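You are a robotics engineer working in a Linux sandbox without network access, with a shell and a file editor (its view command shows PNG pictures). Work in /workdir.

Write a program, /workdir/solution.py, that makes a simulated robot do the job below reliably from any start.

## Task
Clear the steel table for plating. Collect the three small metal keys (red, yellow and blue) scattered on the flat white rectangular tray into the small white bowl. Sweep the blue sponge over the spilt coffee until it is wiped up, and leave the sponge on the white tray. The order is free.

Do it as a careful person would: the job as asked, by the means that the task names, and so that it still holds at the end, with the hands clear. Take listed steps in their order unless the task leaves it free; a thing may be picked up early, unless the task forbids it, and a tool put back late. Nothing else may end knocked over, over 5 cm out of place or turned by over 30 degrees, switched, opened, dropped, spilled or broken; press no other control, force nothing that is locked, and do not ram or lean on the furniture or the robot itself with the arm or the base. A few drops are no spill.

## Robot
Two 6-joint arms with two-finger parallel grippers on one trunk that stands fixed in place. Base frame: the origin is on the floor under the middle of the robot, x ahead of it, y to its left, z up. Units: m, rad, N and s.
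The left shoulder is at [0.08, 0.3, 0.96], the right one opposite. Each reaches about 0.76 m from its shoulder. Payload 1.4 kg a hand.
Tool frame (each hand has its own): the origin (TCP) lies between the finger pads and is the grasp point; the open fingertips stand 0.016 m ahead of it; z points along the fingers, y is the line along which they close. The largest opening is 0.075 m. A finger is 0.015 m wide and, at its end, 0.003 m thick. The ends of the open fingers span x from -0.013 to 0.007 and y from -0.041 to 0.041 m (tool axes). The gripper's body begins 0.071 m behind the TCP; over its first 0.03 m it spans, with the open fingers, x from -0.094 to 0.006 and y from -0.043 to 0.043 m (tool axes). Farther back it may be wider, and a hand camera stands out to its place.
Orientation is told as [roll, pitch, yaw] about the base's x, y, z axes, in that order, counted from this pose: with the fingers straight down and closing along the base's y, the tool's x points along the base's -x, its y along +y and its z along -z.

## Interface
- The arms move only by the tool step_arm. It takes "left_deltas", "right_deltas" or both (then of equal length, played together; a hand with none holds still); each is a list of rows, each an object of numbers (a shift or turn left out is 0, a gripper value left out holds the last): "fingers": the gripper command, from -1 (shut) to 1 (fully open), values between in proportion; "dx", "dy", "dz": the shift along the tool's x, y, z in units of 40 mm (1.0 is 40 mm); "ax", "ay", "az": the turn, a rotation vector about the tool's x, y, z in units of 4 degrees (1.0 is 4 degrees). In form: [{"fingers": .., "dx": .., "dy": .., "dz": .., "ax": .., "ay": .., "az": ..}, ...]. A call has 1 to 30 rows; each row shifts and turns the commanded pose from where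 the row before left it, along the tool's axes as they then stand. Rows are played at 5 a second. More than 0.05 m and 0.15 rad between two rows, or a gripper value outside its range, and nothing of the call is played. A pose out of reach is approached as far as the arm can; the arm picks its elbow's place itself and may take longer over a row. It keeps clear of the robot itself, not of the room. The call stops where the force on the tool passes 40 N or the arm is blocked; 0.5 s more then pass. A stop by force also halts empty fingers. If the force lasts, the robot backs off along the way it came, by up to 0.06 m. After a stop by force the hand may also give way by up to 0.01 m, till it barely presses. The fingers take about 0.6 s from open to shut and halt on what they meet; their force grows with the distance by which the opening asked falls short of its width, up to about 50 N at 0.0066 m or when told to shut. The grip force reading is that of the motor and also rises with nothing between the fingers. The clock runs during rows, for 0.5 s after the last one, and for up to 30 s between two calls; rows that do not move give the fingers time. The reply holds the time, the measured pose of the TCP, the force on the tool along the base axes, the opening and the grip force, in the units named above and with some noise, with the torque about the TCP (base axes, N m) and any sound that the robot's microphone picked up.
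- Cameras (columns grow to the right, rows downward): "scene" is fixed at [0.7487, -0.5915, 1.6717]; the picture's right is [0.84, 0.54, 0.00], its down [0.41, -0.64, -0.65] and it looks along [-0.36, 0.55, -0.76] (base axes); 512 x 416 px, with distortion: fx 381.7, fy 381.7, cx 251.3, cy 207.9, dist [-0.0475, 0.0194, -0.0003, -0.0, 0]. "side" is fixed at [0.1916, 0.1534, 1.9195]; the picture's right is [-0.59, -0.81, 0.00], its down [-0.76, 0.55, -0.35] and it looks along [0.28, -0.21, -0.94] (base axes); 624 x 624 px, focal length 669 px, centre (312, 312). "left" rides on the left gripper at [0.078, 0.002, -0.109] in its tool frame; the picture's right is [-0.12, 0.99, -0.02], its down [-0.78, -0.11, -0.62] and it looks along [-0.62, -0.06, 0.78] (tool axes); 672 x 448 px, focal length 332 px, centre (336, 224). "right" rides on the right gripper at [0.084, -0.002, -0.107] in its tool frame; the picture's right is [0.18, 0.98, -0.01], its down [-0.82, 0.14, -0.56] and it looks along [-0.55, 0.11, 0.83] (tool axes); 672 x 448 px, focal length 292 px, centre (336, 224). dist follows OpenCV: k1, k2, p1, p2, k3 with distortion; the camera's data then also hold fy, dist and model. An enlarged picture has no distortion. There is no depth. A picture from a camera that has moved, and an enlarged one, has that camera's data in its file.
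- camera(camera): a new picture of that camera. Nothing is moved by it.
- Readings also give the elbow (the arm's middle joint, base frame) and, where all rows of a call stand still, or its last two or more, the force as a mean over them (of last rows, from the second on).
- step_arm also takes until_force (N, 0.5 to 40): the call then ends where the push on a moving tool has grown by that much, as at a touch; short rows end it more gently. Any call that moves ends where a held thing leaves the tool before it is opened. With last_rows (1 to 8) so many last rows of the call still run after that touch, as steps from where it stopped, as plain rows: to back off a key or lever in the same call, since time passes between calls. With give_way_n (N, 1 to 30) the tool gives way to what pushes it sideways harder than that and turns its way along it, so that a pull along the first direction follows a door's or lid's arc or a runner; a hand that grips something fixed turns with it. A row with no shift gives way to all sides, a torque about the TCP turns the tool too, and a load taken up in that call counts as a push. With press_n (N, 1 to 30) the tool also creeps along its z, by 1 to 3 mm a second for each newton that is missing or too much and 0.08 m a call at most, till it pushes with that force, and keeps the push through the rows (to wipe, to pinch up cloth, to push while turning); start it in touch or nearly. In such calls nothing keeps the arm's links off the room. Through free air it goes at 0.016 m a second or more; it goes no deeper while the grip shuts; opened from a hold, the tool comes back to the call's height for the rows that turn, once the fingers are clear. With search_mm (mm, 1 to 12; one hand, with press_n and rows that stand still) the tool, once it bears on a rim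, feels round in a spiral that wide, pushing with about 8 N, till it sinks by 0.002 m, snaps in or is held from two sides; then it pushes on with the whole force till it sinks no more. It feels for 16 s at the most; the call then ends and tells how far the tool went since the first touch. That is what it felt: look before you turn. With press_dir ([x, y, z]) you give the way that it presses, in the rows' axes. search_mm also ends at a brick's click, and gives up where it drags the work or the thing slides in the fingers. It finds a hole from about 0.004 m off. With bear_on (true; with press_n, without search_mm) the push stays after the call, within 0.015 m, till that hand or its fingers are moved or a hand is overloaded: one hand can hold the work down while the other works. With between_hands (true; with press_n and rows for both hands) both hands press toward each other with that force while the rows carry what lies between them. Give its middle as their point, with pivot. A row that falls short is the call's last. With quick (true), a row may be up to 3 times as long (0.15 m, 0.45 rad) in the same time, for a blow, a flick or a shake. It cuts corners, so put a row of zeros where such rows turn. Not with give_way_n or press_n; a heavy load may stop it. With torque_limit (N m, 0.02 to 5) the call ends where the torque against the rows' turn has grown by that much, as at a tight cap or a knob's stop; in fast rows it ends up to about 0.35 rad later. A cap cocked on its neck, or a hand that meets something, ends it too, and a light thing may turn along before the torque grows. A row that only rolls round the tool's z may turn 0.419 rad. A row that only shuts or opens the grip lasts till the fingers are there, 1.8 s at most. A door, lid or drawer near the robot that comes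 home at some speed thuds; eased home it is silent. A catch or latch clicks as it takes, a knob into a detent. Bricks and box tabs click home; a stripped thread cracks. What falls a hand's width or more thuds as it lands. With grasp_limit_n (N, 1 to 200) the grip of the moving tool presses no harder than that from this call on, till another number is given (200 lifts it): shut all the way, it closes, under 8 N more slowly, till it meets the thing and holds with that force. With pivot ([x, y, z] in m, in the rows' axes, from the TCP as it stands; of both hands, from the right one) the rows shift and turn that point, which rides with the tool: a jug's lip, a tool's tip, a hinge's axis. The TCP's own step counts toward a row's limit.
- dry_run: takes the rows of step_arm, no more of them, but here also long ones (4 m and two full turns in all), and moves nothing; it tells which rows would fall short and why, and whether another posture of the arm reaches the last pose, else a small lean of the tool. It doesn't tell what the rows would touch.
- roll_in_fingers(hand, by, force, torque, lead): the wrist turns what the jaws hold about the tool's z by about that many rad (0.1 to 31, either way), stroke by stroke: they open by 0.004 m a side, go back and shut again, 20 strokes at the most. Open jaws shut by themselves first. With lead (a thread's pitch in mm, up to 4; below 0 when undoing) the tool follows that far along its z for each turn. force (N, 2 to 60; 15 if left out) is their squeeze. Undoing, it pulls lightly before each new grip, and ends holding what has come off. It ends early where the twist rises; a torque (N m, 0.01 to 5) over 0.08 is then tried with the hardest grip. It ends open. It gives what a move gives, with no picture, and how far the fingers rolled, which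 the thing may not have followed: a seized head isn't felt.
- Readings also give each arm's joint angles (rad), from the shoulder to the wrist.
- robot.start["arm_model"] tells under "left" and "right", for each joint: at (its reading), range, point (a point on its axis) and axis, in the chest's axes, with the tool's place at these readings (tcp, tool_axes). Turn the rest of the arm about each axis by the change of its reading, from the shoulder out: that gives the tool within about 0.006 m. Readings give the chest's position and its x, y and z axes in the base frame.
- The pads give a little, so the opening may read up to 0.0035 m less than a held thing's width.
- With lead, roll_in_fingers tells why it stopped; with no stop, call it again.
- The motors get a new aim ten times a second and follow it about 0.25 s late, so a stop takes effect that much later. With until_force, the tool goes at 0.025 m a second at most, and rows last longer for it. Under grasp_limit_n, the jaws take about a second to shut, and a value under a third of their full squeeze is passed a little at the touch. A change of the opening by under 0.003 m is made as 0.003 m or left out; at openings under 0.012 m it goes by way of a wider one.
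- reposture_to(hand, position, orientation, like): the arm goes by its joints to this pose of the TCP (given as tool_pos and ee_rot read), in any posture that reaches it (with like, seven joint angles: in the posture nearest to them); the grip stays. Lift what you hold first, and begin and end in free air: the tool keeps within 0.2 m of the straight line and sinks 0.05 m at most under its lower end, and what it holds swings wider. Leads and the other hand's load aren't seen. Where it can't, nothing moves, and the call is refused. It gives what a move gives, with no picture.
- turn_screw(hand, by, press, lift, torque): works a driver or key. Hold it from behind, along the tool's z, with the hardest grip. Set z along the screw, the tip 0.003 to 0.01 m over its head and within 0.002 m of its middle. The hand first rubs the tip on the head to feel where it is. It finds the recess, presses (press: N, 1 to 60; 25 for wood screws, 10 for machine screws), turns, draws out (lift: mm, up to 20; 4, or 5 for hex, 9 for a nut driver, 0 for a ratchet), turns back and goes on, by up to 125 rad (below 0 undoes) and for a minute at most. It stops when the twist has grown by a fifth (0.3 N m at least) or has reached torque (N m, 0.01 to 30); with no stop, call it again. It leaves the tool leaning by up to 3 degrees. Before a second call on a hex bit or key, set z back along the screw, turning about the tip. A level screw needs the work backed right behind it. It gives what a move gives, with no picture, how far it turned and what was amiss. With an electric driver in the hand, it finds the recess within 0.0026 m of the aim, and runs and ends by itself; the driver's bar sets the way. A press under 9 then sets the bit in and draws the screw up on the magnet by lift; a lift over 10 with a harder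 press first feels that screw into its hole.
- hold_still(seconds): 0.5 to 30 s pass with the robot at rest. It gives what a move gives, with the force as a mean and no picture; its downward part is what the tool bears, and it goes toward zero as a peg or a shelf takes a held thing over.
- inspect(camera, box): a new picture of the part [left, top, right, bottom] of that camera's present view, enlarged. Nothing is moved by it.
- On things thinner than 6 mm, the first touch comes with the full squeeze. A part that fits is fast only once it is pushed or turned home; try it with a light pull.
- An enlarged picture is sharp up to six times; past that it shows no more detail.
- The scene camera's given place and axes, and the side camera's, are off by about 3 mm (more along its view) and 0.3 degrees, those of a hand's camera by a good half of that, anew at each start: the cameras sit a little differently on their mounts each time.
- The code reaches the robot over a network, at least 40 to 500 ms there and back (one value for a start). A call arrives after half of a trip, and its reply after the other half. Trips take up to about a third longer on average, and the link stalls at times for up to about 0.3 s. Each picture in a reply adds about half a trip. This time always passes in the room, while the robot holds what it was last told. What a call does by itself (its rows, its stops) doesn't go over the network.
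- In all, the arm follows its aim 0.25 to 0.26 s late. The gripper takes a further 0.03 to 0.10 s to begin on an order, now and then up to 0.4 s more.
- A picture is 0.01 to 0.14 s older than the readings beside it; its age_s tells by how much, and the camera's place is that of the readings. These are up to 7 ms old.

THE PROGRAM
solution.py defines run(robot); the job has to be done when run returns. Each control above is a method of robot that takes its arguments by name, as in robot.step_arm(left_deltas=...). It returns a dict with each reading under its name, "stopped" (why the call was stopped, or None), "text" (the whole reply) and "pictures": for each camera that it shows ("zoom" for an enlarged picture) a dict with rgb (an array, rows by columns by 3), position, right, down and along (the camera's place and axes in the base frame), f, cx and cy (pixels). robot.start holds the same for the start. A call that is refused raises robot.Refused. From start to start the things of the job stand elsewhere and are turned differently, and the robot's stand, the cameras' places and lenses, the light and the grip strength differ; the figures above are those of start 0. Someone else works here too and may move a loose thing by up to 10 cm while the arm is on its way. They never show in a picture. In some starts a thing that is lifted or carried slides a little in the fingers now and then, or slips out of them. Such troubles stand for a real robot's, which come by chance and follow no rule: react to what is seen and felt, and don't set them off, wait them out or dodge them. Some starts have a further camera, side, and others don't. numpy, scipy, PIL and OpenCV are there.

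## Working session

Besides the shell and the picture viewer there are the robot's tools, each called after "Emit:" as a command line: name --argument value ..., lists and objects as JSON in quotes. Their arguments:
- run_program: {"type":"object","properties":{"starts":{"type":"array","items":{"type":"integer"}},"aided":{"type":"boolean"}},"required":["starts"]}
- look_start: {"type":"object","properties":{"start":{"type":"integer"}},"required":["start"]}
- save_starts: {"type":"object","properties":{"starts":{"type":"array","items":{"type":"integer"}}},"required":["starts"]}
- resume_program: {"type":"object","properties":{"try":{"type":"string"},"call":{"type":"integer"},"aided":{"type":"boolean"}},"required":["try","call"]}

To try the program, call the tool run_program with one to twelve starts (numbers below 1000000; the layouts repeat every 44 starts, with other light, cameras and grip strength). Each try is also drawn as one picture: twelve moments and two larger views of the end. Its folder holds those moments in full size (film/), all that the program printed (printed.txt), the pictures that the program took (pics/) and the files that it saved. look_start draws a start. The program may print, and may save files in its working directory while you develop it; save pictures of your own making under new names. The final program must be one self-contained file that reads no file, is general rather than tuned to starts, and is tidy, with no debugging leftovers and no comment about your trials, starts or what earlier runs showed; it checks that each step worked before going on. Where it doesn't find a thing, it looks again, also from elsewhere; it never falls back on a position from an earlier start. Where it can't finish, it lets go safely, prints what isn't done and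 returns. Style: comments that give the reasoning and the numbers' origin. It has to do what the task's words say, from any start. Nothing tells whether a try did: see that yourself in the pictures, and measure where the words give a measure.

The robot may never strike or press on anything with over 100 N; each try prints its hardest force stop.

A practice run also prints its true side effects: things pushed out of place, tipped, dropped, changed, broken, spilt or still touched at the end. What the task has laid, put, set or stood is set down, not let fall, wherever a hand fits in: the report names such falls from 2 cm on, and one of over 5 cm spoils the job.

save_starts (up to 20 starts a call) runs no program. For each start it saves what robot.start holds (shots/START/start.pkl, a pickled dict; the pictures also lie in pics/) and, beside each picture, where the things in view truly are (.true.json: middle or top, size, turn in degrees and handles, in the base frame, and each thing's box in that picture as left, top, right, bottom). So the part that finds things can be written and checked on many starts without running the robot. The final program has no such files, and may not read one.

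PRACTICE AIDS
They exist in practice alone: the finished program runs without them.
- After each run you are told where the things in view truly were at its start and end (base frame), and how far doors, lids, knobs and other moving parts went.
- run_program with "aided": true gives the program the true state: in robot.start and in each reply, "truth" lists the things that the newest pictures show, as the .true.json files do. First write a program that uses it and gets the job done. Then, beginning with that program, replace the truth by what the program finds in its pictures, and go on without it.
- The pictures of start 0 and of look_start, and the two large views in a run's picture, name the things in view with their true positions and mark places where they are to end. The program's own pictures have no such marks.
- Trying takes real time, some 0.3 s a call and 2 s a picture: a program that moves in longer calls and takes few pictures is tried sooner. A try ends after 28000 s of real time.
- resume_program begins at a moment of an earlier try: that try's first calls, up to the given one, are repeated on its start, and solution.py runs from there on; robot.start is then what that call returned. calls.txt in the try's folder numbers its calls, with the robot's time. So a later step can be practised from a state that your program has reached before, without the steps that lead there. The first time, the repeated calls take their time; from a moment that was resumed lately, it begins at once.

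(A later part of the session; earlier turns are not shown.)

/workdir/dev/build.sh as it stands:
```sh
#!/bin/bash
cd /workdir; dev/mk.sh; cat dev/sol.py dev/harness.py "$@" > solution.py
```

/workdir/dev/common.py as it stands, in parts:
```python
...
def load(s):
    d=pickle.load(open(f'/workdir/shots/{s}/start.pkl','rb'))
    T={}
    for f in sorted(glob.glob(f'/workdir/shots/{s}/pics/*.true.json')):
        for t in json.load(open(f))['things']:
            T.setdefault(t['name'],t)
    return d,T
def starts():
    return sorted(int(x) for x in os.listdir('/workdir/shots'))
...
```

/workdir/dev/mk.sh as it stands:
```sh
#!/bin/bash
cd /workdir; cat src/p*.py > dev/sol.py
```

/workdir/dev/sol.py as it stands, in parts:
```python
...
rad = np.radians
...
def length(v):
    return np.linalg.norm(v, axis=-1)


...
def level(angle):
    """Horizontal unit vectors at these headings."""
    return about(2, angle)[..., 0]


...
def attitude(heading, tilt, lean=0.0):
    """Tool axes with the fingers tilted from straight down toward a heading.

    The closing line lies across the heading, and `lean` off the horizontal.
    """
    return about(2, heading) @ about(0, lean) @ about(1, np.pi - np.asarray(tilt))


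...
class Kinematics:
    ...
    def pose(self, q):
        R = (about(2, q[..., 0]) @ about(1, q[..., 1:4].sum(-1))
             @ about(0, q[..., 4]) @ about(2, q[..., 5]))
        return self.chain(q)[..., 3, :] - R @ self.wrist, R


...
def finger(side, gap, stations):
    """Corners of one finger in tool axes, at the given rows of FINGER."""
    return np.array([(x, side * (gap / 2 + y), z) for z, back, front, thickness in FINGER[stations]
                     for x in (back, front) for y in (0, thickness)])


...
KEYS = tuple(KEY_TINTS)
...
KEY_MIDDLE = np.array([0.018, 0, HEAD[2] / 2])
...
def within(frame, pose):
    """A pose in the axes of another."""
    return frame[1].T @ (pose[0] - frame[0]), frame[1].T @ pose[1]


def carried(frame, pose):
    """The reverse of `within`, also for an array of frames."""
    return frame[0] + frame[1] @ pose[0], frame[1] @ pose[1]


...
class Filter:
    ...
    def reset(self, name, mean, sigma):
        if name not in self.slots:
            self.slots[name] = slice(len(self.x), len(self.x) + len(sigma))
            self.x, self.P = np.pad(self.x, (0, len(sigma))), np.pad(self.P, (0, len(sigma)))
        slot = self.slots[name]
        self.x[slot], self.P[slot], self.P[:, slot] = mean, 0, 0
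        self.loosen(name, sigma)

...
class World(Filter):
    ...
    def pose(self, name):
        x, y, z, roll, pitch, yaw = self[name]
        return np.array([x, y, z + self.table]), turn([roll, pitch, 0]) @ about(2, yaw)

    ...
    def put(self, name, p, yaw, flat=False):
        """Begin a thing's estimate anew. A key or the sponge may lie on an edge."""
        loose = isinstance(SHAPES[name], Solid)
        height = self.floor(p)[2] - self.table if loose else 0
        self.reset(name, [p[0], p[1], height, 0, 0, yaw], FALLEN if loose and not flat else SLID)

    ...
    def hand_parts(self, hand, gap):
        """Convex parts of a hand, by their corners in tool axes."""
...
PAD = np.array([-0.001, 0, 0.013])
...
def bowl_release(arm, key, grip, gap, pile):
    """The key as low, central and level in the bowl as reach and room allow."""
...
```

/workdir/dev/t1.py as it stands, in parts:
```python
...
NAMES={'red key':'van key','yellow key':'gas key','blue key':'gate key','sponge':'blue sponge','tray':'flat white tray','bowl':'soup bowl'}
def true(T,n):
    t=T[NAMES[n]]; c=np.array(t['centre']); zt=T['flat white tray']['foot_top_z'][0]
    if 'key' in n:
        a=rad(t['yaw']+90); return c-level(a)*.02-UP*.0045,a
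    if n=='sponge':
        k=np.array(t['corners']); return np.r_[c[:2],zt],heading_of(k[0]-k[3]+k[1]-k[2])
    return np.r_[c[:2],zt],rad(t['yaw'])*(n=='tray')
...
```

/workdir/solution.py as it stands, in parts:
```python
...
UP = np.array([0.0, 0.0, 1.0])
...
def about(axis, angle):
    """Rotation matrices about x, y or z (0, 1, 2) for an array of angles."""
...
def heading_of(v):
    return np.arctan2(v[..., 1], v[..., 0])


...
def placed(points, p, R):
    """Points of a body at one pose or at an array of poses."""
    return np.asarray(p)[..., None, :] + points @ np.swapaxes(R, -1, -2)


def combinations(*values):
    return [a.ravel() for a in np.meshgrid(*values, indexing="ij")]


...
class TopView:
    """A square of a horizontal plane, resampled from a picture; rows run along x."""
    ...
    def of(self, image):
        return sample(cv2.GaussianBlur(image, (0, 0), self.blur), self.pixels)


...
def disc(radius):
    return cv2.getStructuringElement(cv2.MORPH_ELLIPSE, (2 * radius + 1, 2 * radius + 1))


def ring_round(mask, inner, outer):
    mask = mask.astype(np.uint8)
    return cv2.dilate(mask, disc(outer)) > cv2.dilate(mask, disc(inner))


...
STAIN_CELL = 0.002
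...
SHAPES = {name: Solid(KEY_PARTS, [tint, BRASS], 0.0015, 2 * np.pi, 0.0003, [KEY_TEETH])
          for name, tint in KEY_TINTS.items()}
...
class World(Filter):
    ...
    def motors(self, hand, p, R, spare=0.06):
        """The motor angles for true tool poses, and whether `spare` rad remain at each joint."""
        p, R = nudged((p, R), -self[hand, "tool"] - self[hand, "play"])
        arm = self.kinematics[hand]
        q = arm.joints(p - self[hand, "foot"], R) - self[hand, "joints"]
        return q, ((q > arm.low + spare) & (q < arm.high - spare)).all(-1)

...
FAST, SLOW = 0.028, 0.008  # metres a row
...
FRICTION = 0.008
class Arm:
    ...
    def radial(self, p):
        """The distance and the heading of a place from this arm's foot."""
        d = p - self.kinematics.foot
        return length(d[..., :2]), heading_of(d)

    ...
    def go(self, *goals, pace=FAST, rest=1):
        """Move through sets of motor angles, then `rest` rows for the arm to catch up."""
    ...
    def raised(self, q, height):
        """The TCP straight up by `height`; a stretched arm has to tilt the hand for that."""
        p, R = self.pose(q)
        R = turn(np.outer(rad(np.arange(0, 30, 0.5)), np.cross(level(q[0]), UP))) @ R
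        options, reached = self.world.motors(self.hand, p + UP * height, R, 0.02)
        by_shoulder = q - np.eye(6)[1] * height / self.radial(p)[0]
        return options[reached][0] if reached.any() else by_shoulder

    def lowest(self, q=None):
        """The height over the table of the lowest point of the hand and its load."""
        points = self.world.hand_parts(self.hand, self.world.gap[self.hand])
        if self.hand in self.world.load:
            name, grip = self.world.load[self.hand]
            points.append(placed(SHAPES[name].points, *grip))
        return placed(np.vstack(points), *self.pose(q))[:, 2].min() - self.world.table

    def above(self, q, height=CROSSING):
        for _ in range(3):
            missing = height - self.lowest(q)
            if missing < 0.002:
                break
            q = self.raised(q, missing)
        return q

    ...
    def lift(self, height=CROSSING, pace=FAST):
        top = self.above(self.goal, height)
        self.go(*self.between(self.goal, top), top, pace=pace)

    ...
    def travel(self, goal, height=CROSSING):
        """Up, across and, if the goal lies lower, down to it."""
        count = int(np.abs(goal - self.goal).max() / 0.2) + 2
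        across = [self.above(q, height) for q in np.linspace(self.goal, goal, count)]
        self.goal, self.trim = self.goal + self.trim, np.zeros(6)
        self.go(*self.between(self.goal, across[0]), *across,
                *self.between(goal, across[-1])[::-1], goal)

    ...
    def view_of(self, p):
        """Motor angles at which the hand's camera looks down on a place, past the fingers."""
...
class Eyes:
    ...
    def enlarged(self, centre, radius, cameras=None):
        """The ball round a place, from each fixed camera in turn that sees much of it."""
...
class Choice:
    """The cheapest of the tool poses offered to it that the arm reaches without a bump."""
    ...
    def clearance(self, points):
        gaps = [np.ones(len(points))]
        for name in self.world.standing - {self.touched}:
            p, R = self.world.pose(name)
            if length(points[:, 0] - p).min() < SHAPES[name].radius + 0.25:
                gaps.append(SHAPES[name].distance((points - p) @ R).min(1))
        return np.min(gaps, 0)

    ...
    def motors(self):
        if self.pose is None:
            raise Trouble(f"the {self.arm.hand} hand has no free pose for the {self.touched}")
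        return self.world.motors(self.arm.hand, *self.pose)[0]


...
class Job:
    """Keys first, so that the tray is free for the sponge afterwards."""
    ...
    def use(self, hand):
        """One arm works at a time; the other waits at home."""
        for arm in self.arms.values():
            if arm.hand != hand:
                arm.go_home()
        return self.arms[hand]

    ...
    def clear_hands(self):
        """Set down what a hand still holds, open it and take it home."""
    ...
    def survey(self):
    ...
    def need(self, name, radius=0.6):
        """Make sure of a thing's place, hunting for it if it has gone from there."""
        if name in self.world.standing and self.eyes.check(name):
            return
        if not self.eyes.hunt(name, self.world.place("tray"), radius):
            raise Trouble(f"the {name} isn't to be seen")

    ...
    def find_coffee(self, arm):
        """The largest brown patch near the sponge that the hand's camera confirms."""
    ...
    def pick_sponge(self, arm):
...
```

```bash
cd /workdir; cat > dev/exp_wipe.py <<'E'

def film(picture, stain):
    view = TopView(picture, stain.mean(0), 0.1, STAIN_CELL)
    place = np.zeros(view.clear.shape, np.uint8)
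    cells = np.round((stain - view.points[0, 0])[:, :2] / STAIN_CELL).astype(int)
    place[tuple(np.clip(cells, 0, len(place) - 1).T)] = 1
    clear = cv2.erode(view.clear.astype(np.uint8), disc(2)) > 0
    rgb = view.of(picture.rgb)
    brown = (rgb[..., 0] - rgb[..., 2]) / (rgb[..., 0] + rgb[..., 2] + 30)
    a=(cv2.erode(place,disc(2))>0)&clear; b=ring_round(place,2,8)&clear
    return (brown[a].mean()-brown[b].mean())*1e3 if a.any() and b.any() else np.nan
def scrub2(self, arm, patch, turns, depth, pace):
    world, grip = self.world, self.world.load[arm.hand][1]
    centre = np.r_[(patch.min(0) + patch.max(0))[:2] / 2, world.table]
    axes = about(2, arm.radial(centre)[1])
    hand = about(2, -heading_of(grip[1].T[:, 2])) @ axes @ grip[1].T
    x, y = combinations(*[np.arange(-0.06, 0.061, 0.004)] * 2)
    spots = placed(np.stack([x, y, 0 * x], 1), centre, axes)
    outline = placed(SHAPES["sponge"].points[::6], spots, hand @ grip[1])
    pressed = spots - UP * (FRICTION + depth) - hand @ grip[0]
    q, free = world.motors(arm.hand, pressed, hand, 0.03)
    free &= Choice(arm, "sponge").clearance(outline) > 0.01
    angle = np.arange(0, turns+.01, 1 / 14) * 2 * np.pi
    size = np.minimum(angle / (1 * np.pi), 1)
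    path = [q[free][np.hypot(x[free] - u, y[free] - v).argmin()]
            for u, v in zip(0.03 * size * np.cos(angle), 0.04 * size * np.sin(angle))]
    arm.travel(arm.raised(path[0], 0.025), 0.03)
    arm.go(path[0], pace=SLOW, rest=0)
    arm.go(*path, pace=pace)
    low=arm.lowest()
    arm.lift(pace=2 * SLOW)
    return low
def do(self):
    self.survey(); self.need('sponge'); arm=self.use('left'); self.stain=self.find_coffee(arm); self.pick_sponge(arm)
    for turns,depth,pace in ((1,.004,.025),(2,.004,.025),(4,.004,.025),(4,.004,.025),(4,.014,.025),(4,.014,.025)):
        low=scrub2(self,arm,self.stain,turns,depth,pace)
        c=self.stain.mean(0); aside = arm.above(arm.view_of(c)); aside[0]-=.25
        arm.travel(arm.home)
        print(turns,depth,'low %.1f'%(low*1e3),['%.1f'%film(p,self.stain) for p in self.eyes.enlarged(c,.1)])
    self.clear_hands()
Job.do=do
E
dev/build.sh dev/trace.py dev/exp_wipe.py; python -m py_compile solution.py
```

```text
(no output)
```

Emit:
run_program --starts '[21,6,9]' --aided true

```text
start 21: the program ran to its end; ended at 220 s after 95 calls; force stops 0; side effects: none; picture: runs/009_start21/film.png
truly, at the start (base frame, m): van key middle [0.571, 0.087, 0.898], turned 5.0 degrees; soup bowl middle [0.652, -0.113, 0.918], turned -31.0 degrees; gas key middle [0.527, 0.091, 0.898], turned 10.0 degrees; gate key middle [0.56, 0.193, 0.898], turned 10.0 degrees; blue sponge middle [0.4, 0.439, 0.908]; flat white tray middle [0.569, 0.156, 0.896], turned 10.0 degrees; dinner plate middle [0.57, -0.354, 0.899], turned -131.0 degrees; dinner plate middle [0.57, -0.354, 0.905], turned -131.0 degrees; dinner plate middle [0.57, -0.354, 0.912], turned -131.0 degrees; dinner plate middle [0.57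, -0.354, 0.918], turned -131.0 degrees; dinner plate middle [0.57, -0.354, 0.925], turned -131.0 degrees; dinner plate middle [0.57, -0.354, 0.931], turned -131.0 degrees; plating table left drawer middle [0.505, -0.083, 0.752], slid to 0.0 (shut 0.0, open 0.4); plating table right drawer middle [0.554, -0.581, 0.752], slid to 0.0 (shut 0.0, open 0.4)
truly, at the end (base frame, m): van key middle [0.571, 0.087, 0.898], turned 5.0 degrees; soup bowl middle [0.652, -0.113, 0.918], turned -31.0 degrees; gas key middle [0.527, 0.091, 0.898], turned 10.0 degrees; gate key middle [0.56, 0.193, 0.899], turned 10.0 degrees; blue sponge middle [0.531, 0.227, 0.914]; flat white tray middle [0.569, 0.156, 0.896], turned 10.0 degrees; dinner plate middle [0.57, -0.354, 0.931], turned -131.0 degrees; dinner plate middle [0.57, -0.354, 0.925], turned -131.0 degrees; dinner plate middle [0.57, -0.354, 0.918], turned -131.0 degrees; dinner plate middle [0.57, -0.354, 0.912], turned -131.0 degrees; dinner plate middle [0.57, -0.354, 0.905], turned -131.0 degrees; dinner plate middle [0.57, -0.354, 0.899], turned -131.0 degrees; plating table left drawer middle [0.505, -0.083, 0.752], slid to 0.0 (shut 0.0, open 0.4)
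truly, parts that move: plating table left drawer slides from 0 (shut) to 400 (open) mm: 0 at the start, 0 to 0 on the way, 0 at the end; plating table right drawer slides from 0 (shut) to 400 (open) mm: 0 at the start, 0 to 0 on the way, 0 at the end
1 0.004 low -2.3 ['24.1', '30.1']
2 0.004 low -1.5 ['6.3', '8.5']
4 0.004 low -1.8 ['0.4', '0.9']
4 0.004 low -1.6 ['0.3', '0.9']
4 0.014 low -5.9 ['0.5', '0.9']
4 0.014 low -5.4 ['0.3', '0.8']

start 6: the program ran to its end; ended at 179 s after 80 calls; force stops 0; side effects: sponge on the floor; picture: runs/009_start6/film.png
truly, at the start (base frame, m): van key middle [0.585, 0.105, 0.897], turned 25.0 degrees; soup bowl middle [0.665, -0.058, 0.916], turned -77.0 degrees; gas key middle [0.639, 0.098, 0.897], turned 7.0 degrees; gate key middle [0.6, 0.199, 0.897], turned -135.0 degrees; blue sponge middle [0.435, 0.452, 0.906]; flat white tray middle [0.632, 0.166, 0.894], turned 14.0 degrees; dinner plate middle [0.501, -0.321, 0.929], turned -80.0 degrees; dinner plate middle [0.501, -0.321, 0.923], turned -80.0 degrees; dinner plate middle [0.501, -0.321, 0.916], turned -80.0 degrees; dinner plate middle [0.501, -0.321, 0.91], turned -80.0 degrees; dinner plate middle [0.501, -0.321, 0.903], turned -80.0 degrees; dinner plate middle [0.501, -0.321, 0.897], turned -80.0 degrees; plating table right drawer middle [0.54, -0.574, 0.75], slid to 0.0 (shut 0.0, open 0.4)
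truly, at the end (base frame, m): van key middle [0.585, 0.105, 0.897], turned 25.0 degrees; soup bowl middle [0.665, -0.058, 0.916], turned -77.0 degrees; gas key middle [0.639, 0.098, 0.897], turned 7.0 degrees; gate key middle [0.6, 0.199, 0.897], turned -135.0 degrees; blue sponge middle [0.279, 0.458, 0.026]; flat white tray middle [0.632, 0.166, 0.894], turned 14.0 degrees; dinner plate middle [0.501, -0.321, 0.929], turned -80.0 degrees; dinner plate middle [0.501, -0.321, 0.923], turned -80.0 degrees; dinner plate middle [0.501, -0.321, 0.916], turned -80.0 degrees; dinner plate middle [0.501, -0.321, 0.91], turned -80.0 degrees; dinner plate middle [0.501, -0.321, 0.903], turned -80.0 degrees; dinner plate middle [0.501, -0.321, 0.897], turned -80.0 degrees; plating table right drawer middle [0.54, -0.574, 0.75], slid to 0.0 (shut 0.0, open 0.4)
truly, parts that move: plating table right drawer slides from 0 (shut) to 400 (open) mm: 0 at the start, 0 to 0 on the way, 0 at the end
1 0.004 low -2.8 ['33.2', '32.5']
2 0.004 low -3.1 ['8.2', '4.8']
4 0.004 low -2.4 ['0.3', '0.8']
4 0.004 low -2.6 ['-0.1', '0.5']
4 0.014 low -6.2 ['-0.3', '0.5']
4 0.014 low -6.5 ['-0.1', '0.6']
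While clearing the hands: the left hand has no free pose for the sponge.

start 9: the program ran to its end; ended at 220 s after 93 calls; force stops 0; side effects: none; picture: runs/009_start9/film.png
truly, at the start (base frame, m): van key middle [0.568, -0.025, 0.897], turned 77.0 degrees; soup bowl middle [0.528, -0.284, 0.917], turned -29.0 degrees; gas key middle [0.51, -0.095, 0.897], turned 175.0 degrees; gate key middle [0.567, -0.108, 0.897], turned -5.0 degrees; blue sponge middle [0.603, 0.313, 0.907]; flat white tray middle [0.569, -0.051, 0.895], turned -4.0 degrees; plating table left drawer middle [0.575, -0.216, 0.751], slid to 0.0455 (shut 0.0, open 0.4); spoon middle [0.596, -0.211, 0.72], turned -95.0 degrees; dinner plate middle [0.618, -0.475, 0.898], turned -149.0 degrees; dinner plate middle [0.618, -0.475, 0.904], turned -149.0 degrees; dinner plate middle [0.618, -0.475, 0.911], turned -149.0 degrees; dinner plate middle [0.618, -0.475, 0.917], turned -149.0 degrees; dinner plate middle [0.618, -0.475, 0.924], turned -149.0 degrees; dinner plate middle [0.618, -0.475, 0.93], turned -149.0 degrees; spoon middle [0.649, -0.214, 0.72], turned -94.0 degrees
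truly, at the end (base frame, m): van key middle [0.569, -0.026, 0.897], turned 77.0 degrees; soup bowl middle [0.528, -0.284, 0.917], turned -29.0 degrees; gas key middle [0.511, -0.095, 0.897], turned 175.0 degrees; gate key middle [0.567, -0.108, 0.897], turned -6.0 degrees; blue sponge middle [0.553, 0.023, 0.911]; flat white tray middle [0.57, -0.052, 0.895], turned -4.0 degrees; dinner plate middle [0.618, -0.475, 0.93], turned -149.0 degrees; dinner plate middle [0.618, -0.475, 0.924], turned -149.0 degrees; dinner plate middle [0.618, -0.475, 0.917], turned -149.0 degrees; dinner plate middle [0.618, -0.475, 0.911], turned -149.0 degrees; dinner plate middle [0.618, -0.475, 0.904], turned -149.0 degrees; dinner plate middle [0.618, -0.475, 0.898], turned -149.0 degrees; spoon middle [0.545, -0.208, 0.72], turned -96.0 degrees; plating table left drawer middle [0.575, -0.216, 0.751], slid to 0.0455 (shut 0.0, open 0.4)
truly, parts that move: plating table left drawer slides from 0 (shut) to 400 (open) mm: 45.5 at the start, 45.5 to 45.5 on the way, 45.5 at the end
1 0.004 low -3.1 ['32.9', '30.9']
2 0.004 low -2.2 ['2.4', '3.7']
4 0.004 low -1.4 ['-0.8', '-0.1']
4 0.004 low -2.7 ['-0.6', '-0.1']
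4 0.014 low -5.9 ['-0.7', '-0.3']
4 0.014 low -5.8 ['-0.7', '-0.0']
```

```bash
cd /workdir/dev; cat fake.py; cat t1.py | head -40; cat common.py; ls
```

```text
# offline dry run with ideal arm and truth instead of pictures: checks the planners on all saved layouts
from t1 import *
import sol, traceback
class Fake:
    class Refused(Exception): pass
    def __init__(s,st):
        s.start=st; s.P={h:tool_reading(st,h) for h in HANDS}; s.g={h:.075 for h in HANDS}; s.rows=0; s.calls=0
    def step_arm(s,**kw):
        (k,rows),=kw.items(); h=k[:-7]; assert 1<=len(rows)<=30; s.rows+=len(rows); s.calls+=1
        for r in rows:
            d=np.array([r['dx'],r['dy'],r['dz']])*.04; a=rad(4)*np.array([r['ax'],r['ay'],r['az']]); assert length(d)<.05 and length(a)<.15,(d,a)
            s.P[h]=carried(s.P[h],(d,turn(a))); s.g[h]=(r['fingers']+1)/2*.075
        o={'stopped':None}
        for h in HANDS:
            p,R=s.P[h]; w=s.job.world; ld=w.load.get(h)
            pts=np.vstack(w.hand_parts(h,.03)[:2]+([placed(SHAPES[ld[0]].points,*ld[1])] if ld else []))
            if p[0]>.33 or p[1]>.4: p=p+UP*max(0,w.floor(p)[2]-placed(pts,p,R)[:,2].min())
            o[h+'_tool_pos']=p; o[h+'_ee_rot']=Rotation.from_matrix(R@about(1,np.pi)).as_euler('xyz')
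            wd=0 if not ld else .04 if ld[0]=='sponge' else s.width
            o[h+'_finger_gap']=max(s.g[h],wd); o[h+'_finger_force']=10*(s.g[h]<=wd+1e-4)
        return o
for s in (list(map(int,sys.argv[1:])) or starts()):
    st,T=load(s); F=Fake(st); J=F.job=Job(F); w=J.world; t0=time.process_time(); o=[]
    w.reset('table',true(T,'tray')[0][2],[.001])
    for n in ['tray']+list(NAMES): w.put(n,*true(T,n)); w.standing.add(n)
    def look(h,*n): w.standing.update(n); return list(n)
    J.eyes.look=look; J.eyes.check=lambda n:True; J.eyes.in_bowl=lambda *a:True; J.eyes.take=lambda c:None; J.eyes.enlarged=lambda *a:[]
    p,R=w.pose('sponge'); J.stain=placed(np.array([[.09,-.05,0],[.15,.02,0]]),p,R); J.coffee_left=lambda a:[]
    ap=J.approach
    def approach(arm,n,*a):
        c,g=ap(arm,n,*a); o.append('%s%s g%s c%.1f t%.0f'%(arm.hand[0].upper(),n[0],c.label[1] if c.label else '',c.cost,np.degrees(np.arccos(-c.pose[1][2,2]))))
        if c.label: wd=KEY_GRIPS[c.label[1]][3]; F.width=.01 if wd<.025 else .028 if abs(KEY_GRIPS[c.label[1]][2])>.9 else wd
        return c,g
    J.approach=approach; lg=J.let_go
    def let_go(arm):
        n,g=w.load[arm.hand]; p,R=carried(arm.pose(),g); d=p+R@KEY_MIDDLE-w.place('bowl')
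        o.append('>B %.0f,%.0f,s%.0f|'%(length(d[:2])*1e3,d[2]*1e3,np.degrees(np.arccos(min(1,R[2,2])))) if length(d)<.1 else '>T %.0f|'%(-1e3*w.beyond('tray',placed(SHAPES[n].points,p,R)).max())); lg(arm)
    J.let_go=let_go; sol.print=lambda *a:o.append(' '.join(a)) if a[0]!='Done.' else 0
    for a in J.arms.values(): a.go_home()
    J.do(); print(s,*o,'%.0fs+%.0f'%(F.rows*.2+F.calls*.8,time.process_time()-t0))
from common import *; from sol import *; from explib import pose
import sys,time
np.set_printoptions(precision=1,suppress=True,linewidth=220,floatmode='fixed')
NAMES={'red key':'van key','yellow key':'gas key','blue key':'gate key','sponge':'blue sponge','tray':'flat white tray','bowl':'soup bowl'}
def true(T,n):
    t=T[NAMES[n]]; c=np.array(t['centre']); zt=T['flat white tray']['foot_top_z'][0]
    if 'key' in n:
        a=rad(t['yaw']+90); return c-level(a)*.02-UP*.0045,a
    if n=='sponge':
        k=np.array(t['corners']); return np.r_[c[:2],zt],heading_of(k[0]-k[3]+k[1]-k[2])
    return np.r_[c[:2],zt],rad(t['yaw'])*(n=='tray')
if __name__=='__main__':
  for s in (1,2,5,11,13,17,18,21,22,25,26,31):
    L=pickle.load(open(f'../runs/005_start{s}/log.pkl','rb')); st=L[0][1]; T={t['name']:t for t in st['truth']}
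    W={c:white_of(p['rgb']) for c,p in st['pictures'].items()}
    for ci,c in ((-1,'scene'),):
        g=lambda tag:Picture(c,[list(r['pictures'].values())[0] for t,r,_ in L if t==tag][ci],W[c])
        o=[]
        for tag,n in [('ztray',k) for k in KEYS]+[('ztray','tray'),('zbowl','bowl'),('zbowl2','bowl'),('zsponge','sponge')]:
            pic=g(tag); p,a=true(T,n); r=search(pic,SHAPES[n],p,0.12,2); sc,q,b=r[0]
            m=Match(pic,SHAPES[n],q,about(2,b),np.diag([.01,.01,.0001,.001,.001,.2])**2)
            o.append('%s %.2f/%.2f %s %.0f %.2f'%(n[:2],sc,r[1][0],(m.p-p)[:2]*1e3,np.degrees(wrap(heading_of(m.R[:,0])-a)),m.agrees))
        print(s,' | '.join(o))
import pickle, json, glob, os, numpy as np, cv2
def load(s):
    d=pickle.load(open(f'/workdir/shots/{s}/start.pkl','rb'))
    T={}
    for f in sorted(glob.glob(f'/workdir/shots/{s}/pics/*.true.json')):
        for t in json.load(open(f))['things']:
            T.setdefault(t['name'],t)
    return d,T
def starts():
    return sorted(int(x) for x in os.listdir('/workdir/shots'))
def mosaic(ims,cols,name,size=None):
    if size: ims=[cv2.resize(i,size,interpolation=cv2.INTER_AREA if i.shape[1]>size[0] else cv2.INTER_CUBIC) for i in ims]
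    h=max(i.shape[0] for i in ims); w=max(i.shape[1] for i in ims)
    rows=(len(ims)+cols-1)//cols
    M=np.zeros((rows*h,cols*w,3),np.uint8)
    for k,i in enumerate(ims):
        M[k//cols*h:k//cols*h+i.shape[0],k%cols*w:k%cols*w+i.shape[1]]=i
    cv2.imwrite(f'/workdir/view/{name}.png',M[:,:,::-1])
build.sh
common.py
draw.py
e1.py
e_common.py
exp_wipe.py
explib.py
fake.py
fit0.pkl
fit0.py
fit1.py
g.py
harness.py
kin.py
lg.py
mk.sh
per0.py
sol.py
t1.py
t2.py
t3.py
t4.py
t5.py
t6.py
t8.py
t9.py
tr.sh
trace.py
```

```bash
cd /workdir/dev; cat > t10.py <<'E'
from t1 import *
class F:
    class Refused(Exception): pass
def job(s):
    st,T=load(s); f=F(); f.start=st; J=Job(f); w=J.world
    w.reset('table',true(T,'tray')[0][2],[.001])
    for n in ['tray']+list(NAMES): w.put(n,*true(T,n)); w.standing.add(n)
    return J
if __name__=='__main__':
  J=job(26); w=J.world; k=w.kinematics['right']; print(np.degrees(k.low),np.degrees(k.high),k.links*1e3,k.wrist*1e3)
  arm=J.arms['right']
  # top press reach
  h,t,roll,r=combinations(rad(np.arange(-20,21,10)),rad(np.arange(40,80,2)),rad(np.arange(0,121,10)),np.arange(.66,.78,.005))
  R=attitude(h,t)@about(2,roll)
  pts=np.vstack(w.hand_parts('right',0)); tip=np.vstack([finger(1,0,[0]),finger(-1,0,[0])])
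  for z in (.0135,.0095):
    p=k.foot*[1,1,0]+level(0)*r[:,None]+UP*(w.table+z)-R@np.array([0,0,.016])
    p[:,2]+=w.table+z-placed(tip,p,R)[...,2].min(1)
    ok=w.motors('right',p,R,.03)[1]&(placed(np.vstack(w.hand_parts('right',0)[4:]),p,R)[...,2].min(1)-w.table>.018)
    for ro in np.unique(roll): m=ok&(roll==ro); print('%.0f:%.3f/%.0f'%(np.degrees(ro),r[m].max(initial=0),np.degrees(t[m].max(initial=0))),end=' ')
    print()
  rows=[]
  for s in starts():
    J=job(s); w=J.world; c=placed(np.array([[x,y,0] for x in (-.078,.078) for y in np.linspace(-.108,.108,9)]),*w.pose('tray'))
    rows.append((s,min(a.radial(w.place('tray'))[0] for a in J.arms.values()),np.min([a.radial(c)[0] for a in J.arms.values()],0).max(),*[a.radial(w.place('bowl'))[0] for a in J.arms.values()],J.arms['left'].radial(w.place('tray'))[0],J.arms['right'].radial(w.place('tray'))[0],J.arms['left'].radial(w.place('sponge'))[0]))
  print('s traymid farcorner bowlL bowlR trayL trayR spongeL')
  for r in sorted(rows,key=lambda r:-r[2]): print(r[0],*['%.2f'%v for v in r[1:]],end=' | ')
E
python t10.py
```

```text
[-147.4  -87.4   11.5  -73.7  -87.4 -117.4] [172.4 117.4 160.7 101.2  87.4 117.4] [264.0 252.2  74.0] [ -44.1   -0.0 -166.3]
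0:0.670/48 10:0.665/46 20:0.675/48 30:0.680/48 40:0.690/50 50:0.705/52 60:0.725/56 70:0.735/58 80:0.735/56 90:0.740/56 100:0.730/50 110:0.705/44 120:0.695/42 
0:0.665/46 10:0.665/46 20:0.665/46 30:0.670/46 40:0.685/48 50:0.705/52 60:0.725/56 70:0.725/54 80:0.730/54 90:0.735/54 100:0.720/48 110:0.700/42 120:0.685/40 
s traymid farcorner bowlL bowlR trayL trayR spongeL
26 0.69 0.76 0.92 0.72 0.69 0.69 0.47 | 27 0.62 0.74 0.80 0.63 0.62 0.72 0.42 | 16 0.67 0.74 0.85 0.66 0.67 0.67 0.41 | 1 0.64 0.73 0.93 0.68 0.68 0.64 0.49 | 8 0.61 0.71 0.69 0.52 0.61 0.70 0.43 | 11 0.64 0.71 0.81 0.60 0.64 0.65 0.44 | 6 0.59 0.71 0.70 0.65 0.59 0.74 0.40 | 3 0.57 0.69 0.71 0.53 0.57 0.65 0.43 | 7 0.61 0.69 0.69 0.43 0.61 0.62 0.43 | 10 0.61 0.69 0.72 0.50 0.61 0.63 0.42 | 31 0.59 0.67 0.74 0.50 0.61 0.59 0.55 | 19 0.53 0.67 0.95 0.60 0.65 0.53 0.49 | 22 0.57 0.66 0.80 0.60 0.57 0.60 0.43 | 9 0.57 0.66 0.75 0.47 0.62 0.57 0.54 | 21 0.53 0.65 0.72 0.62 0.53 0.68 0.37 | 30 0.53 0.64 0.76 0.44 0.63 0.53 0.51 | 23 0.57 0.64 0.80 0.58 0.57 0.59 0.44 | 24 0.57 0.64 0.75 0.52 0.58 0.57 0.44 | 12 0.56 0.63 0.72 0.46 0.57 0.56 0.46 | 29 0.56 0.63 0.68 0.41 0.56 0.57 0.44 | 14 0.56 0.63 0.76 0.48 0.56 0.56 0.44 | 15 0.54 0.63 0.74 0.42 0.58 0.54 0.47 | 28 0.55 0.62 0.81 0.59 0.55 0.55 0.48 | 2 0.54 0.62 0.69 0.46 0.54 0.56 0.44 | 4 0.54 0.61 0.71 0.43 0.57 0.54 0.44 | 17 0.48 0.60 0.76 0.40 0.62 0.48 0.48 | 13 0.47 0.58 0.74 0.52 0.47 0.58 0.45 | 5 0.49 0.58 0.76 0.45 0.56 0.49 0.43 | 18 0.50 0.58 0.77 0.50 0.54 0.50 0.42 | 0 0.48 0.58 0.78 0.49 0.56 0.48 0.42 | 25 0.45 0.57 0.57 0.75 0.45 0.87 0.32 | 
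```

```bash
cd /workdir/dev; python fake.py 6 26 31 | cut -c1-400; cat > t11.py <<'E'
from t10 import *
J=job(26); w=J.world; arm=J.arms['right']
for k in KEYS: w.standing.discard(k)
w.standing.discard('tray')
for tilt in (20,30,40,46):
  for mid,side in ((0,0),(0,np.pi),(.038,0),(.038,np.pi)):
    R=attitude(side,rad(tilt)); grip=within((np.array([mid,0,.004])-R@PAD,R),(np.zeros(3),np.eye(3))); o=[]
    for r in np.arange(.66,.83,.02):
        w.put('bowl',arm.kinematics.foot+[r,0,0],0); c=bowl_release(arm,'red key',grip,.04,1)
        if c.pose:
            p,Q=carried(c.pose,grip); d=p+Q@KEY_MIDDLE-w.place('bowl'); o.append('%.2f c%.0f %.0f,%.0f'%(r,c.cost,length(d[:2])*1e3,d[2]*1e3))
    print(tilt,mid,int(side),' | '.join(o))
E
python t11.py
```

```text
6 Rr g17 c6.9 t45 >B 0,52,s0| Ly g10 c2.4 t40 >T 24| Ry g12 c5.0 t43 >B 0,51,s3| Lb g0 c0.7 t35 >T 23| Lb g0 c0.6 t35 >T 23| Lb g0 c0.6 t35 >T 23| Lb g0 c0.6 t35 >T 23| Lb g0 c0.6 t35 >T 23| Lb g0 c0.6 t35 >T 23| Lb g0 c0.6 t35 >T 23| Lb g0 c0.6 t35 >T 23| Lb g0 c0.6 t35 >T 23| Lb g0 c0.6 t35 >T 23| Lb g0 c0.6 t35 >T 23| Lb g0 c0.6 t35 >T 23| Lb g0 c0.6 t35 >T 23| Ls g c0.4 t30 >T 26| Not done: th
26 Rb g1 c1.5 t45 >B 8,52,s20| Ry g5 c2.8 t45 >B 8,51,s20| Lr g2 c1.4 t43 >T 22| Rr g6 c1.5 t40 >B 8,58,s15| Ls g c1.1 t45 >T 27| 179s+5
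31 Ry g0 c0.8 t20 >B 0,28,s0| Rr g3 c1.3 t30 >B 0,35,s10| Rb g9 c2.6 t33 >B 0,42,s7| Ls g c1.0 t45 >T 33| 147s+2
20 0 0 0.66 c9 0,51 | 0.68 c12 8,58 | 0.70 c14 0,58
20 0 3 0.66 c6 8,40 | 0.68 c8 0,45 | 0.70 c11 0,51 | 0.72 c13 8,51 | 0.74 c18 16,58
20 0.038 0 0.66 c6 8,40 | 0.68 c7 0,45 | 0.70 c10 0,45 | 0.72 c15 0,51 | 0.74 c17 16,58
20 0.038 3 0.66 c9 0,51 | 0.68 c12 0,58 | 0.70 c15 0,58
30 0 0 0.66 c7 0,45 | 0.68 c9 0,51 | 0.70 c12 0,58 | 0.72 c16 16,58
30 0 3 0.66 c4 8,35 | 0.68 c6 8,40 | 0.70 c9 8,51 | 0.72 c11 8,51 | 0.74 c17 8,58
30 0.038 0 0.66 c4 8,35 | 0.68 c6 8,40 | 0.70 c9 0,45 | 0.72 c14 8,51 | 0.74 c17 16,58
30 0.038 3 0.66 c7 0,51 | 0.68 c10 0,51 | 0.70 c12 0,58
40 0 0 0.66 c6 0,45 | 0.68 c8 0,51 | 0.70 c10 8,58 | 0.72 c13 16,58
40 0 3 0.66 c3 8,35 | 0.68 c5 8,35 | 0.70 c8 8,45 | 0.72 c13 8,45 | 0.74 c16 8,58
40 0.038 0 0.66 c3 8,35 | 0.68 c5 8,35 | 0.70 c8 8,45 | 0.72 c13 16,58 | 0.74 c17 16,58
40 0.038 3 0.66 c6 0,45 | 0.68 c8 0,51 | 0.70 c10 8,58 | 0.72 c13 0,58
46 0 0 0.66 c5 0,45 | 0.68 c7 8,51 | 0.70 c9 0,51 | 0.72 c12 0,58 | 0.74 c15 16,58
46 0 3 0.66 c3 8,35 | 0.68 c5 8,35 | 0.70 c8 8,45 | 0.72 c14 8,58 | 0.74 c20 16,58
46 0.038 0 0.66 c3 8,35 | 0.68 c5 8,35 | 0.70 c7 8,45 | 0.72 c13 16,58 | 0.74 c17 16,58
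46 0.038 3 0.66 c5 0,45 | 0.68 c7 0,51 | 0.70 c9 0,51 | 0.72 c12 0,58
```

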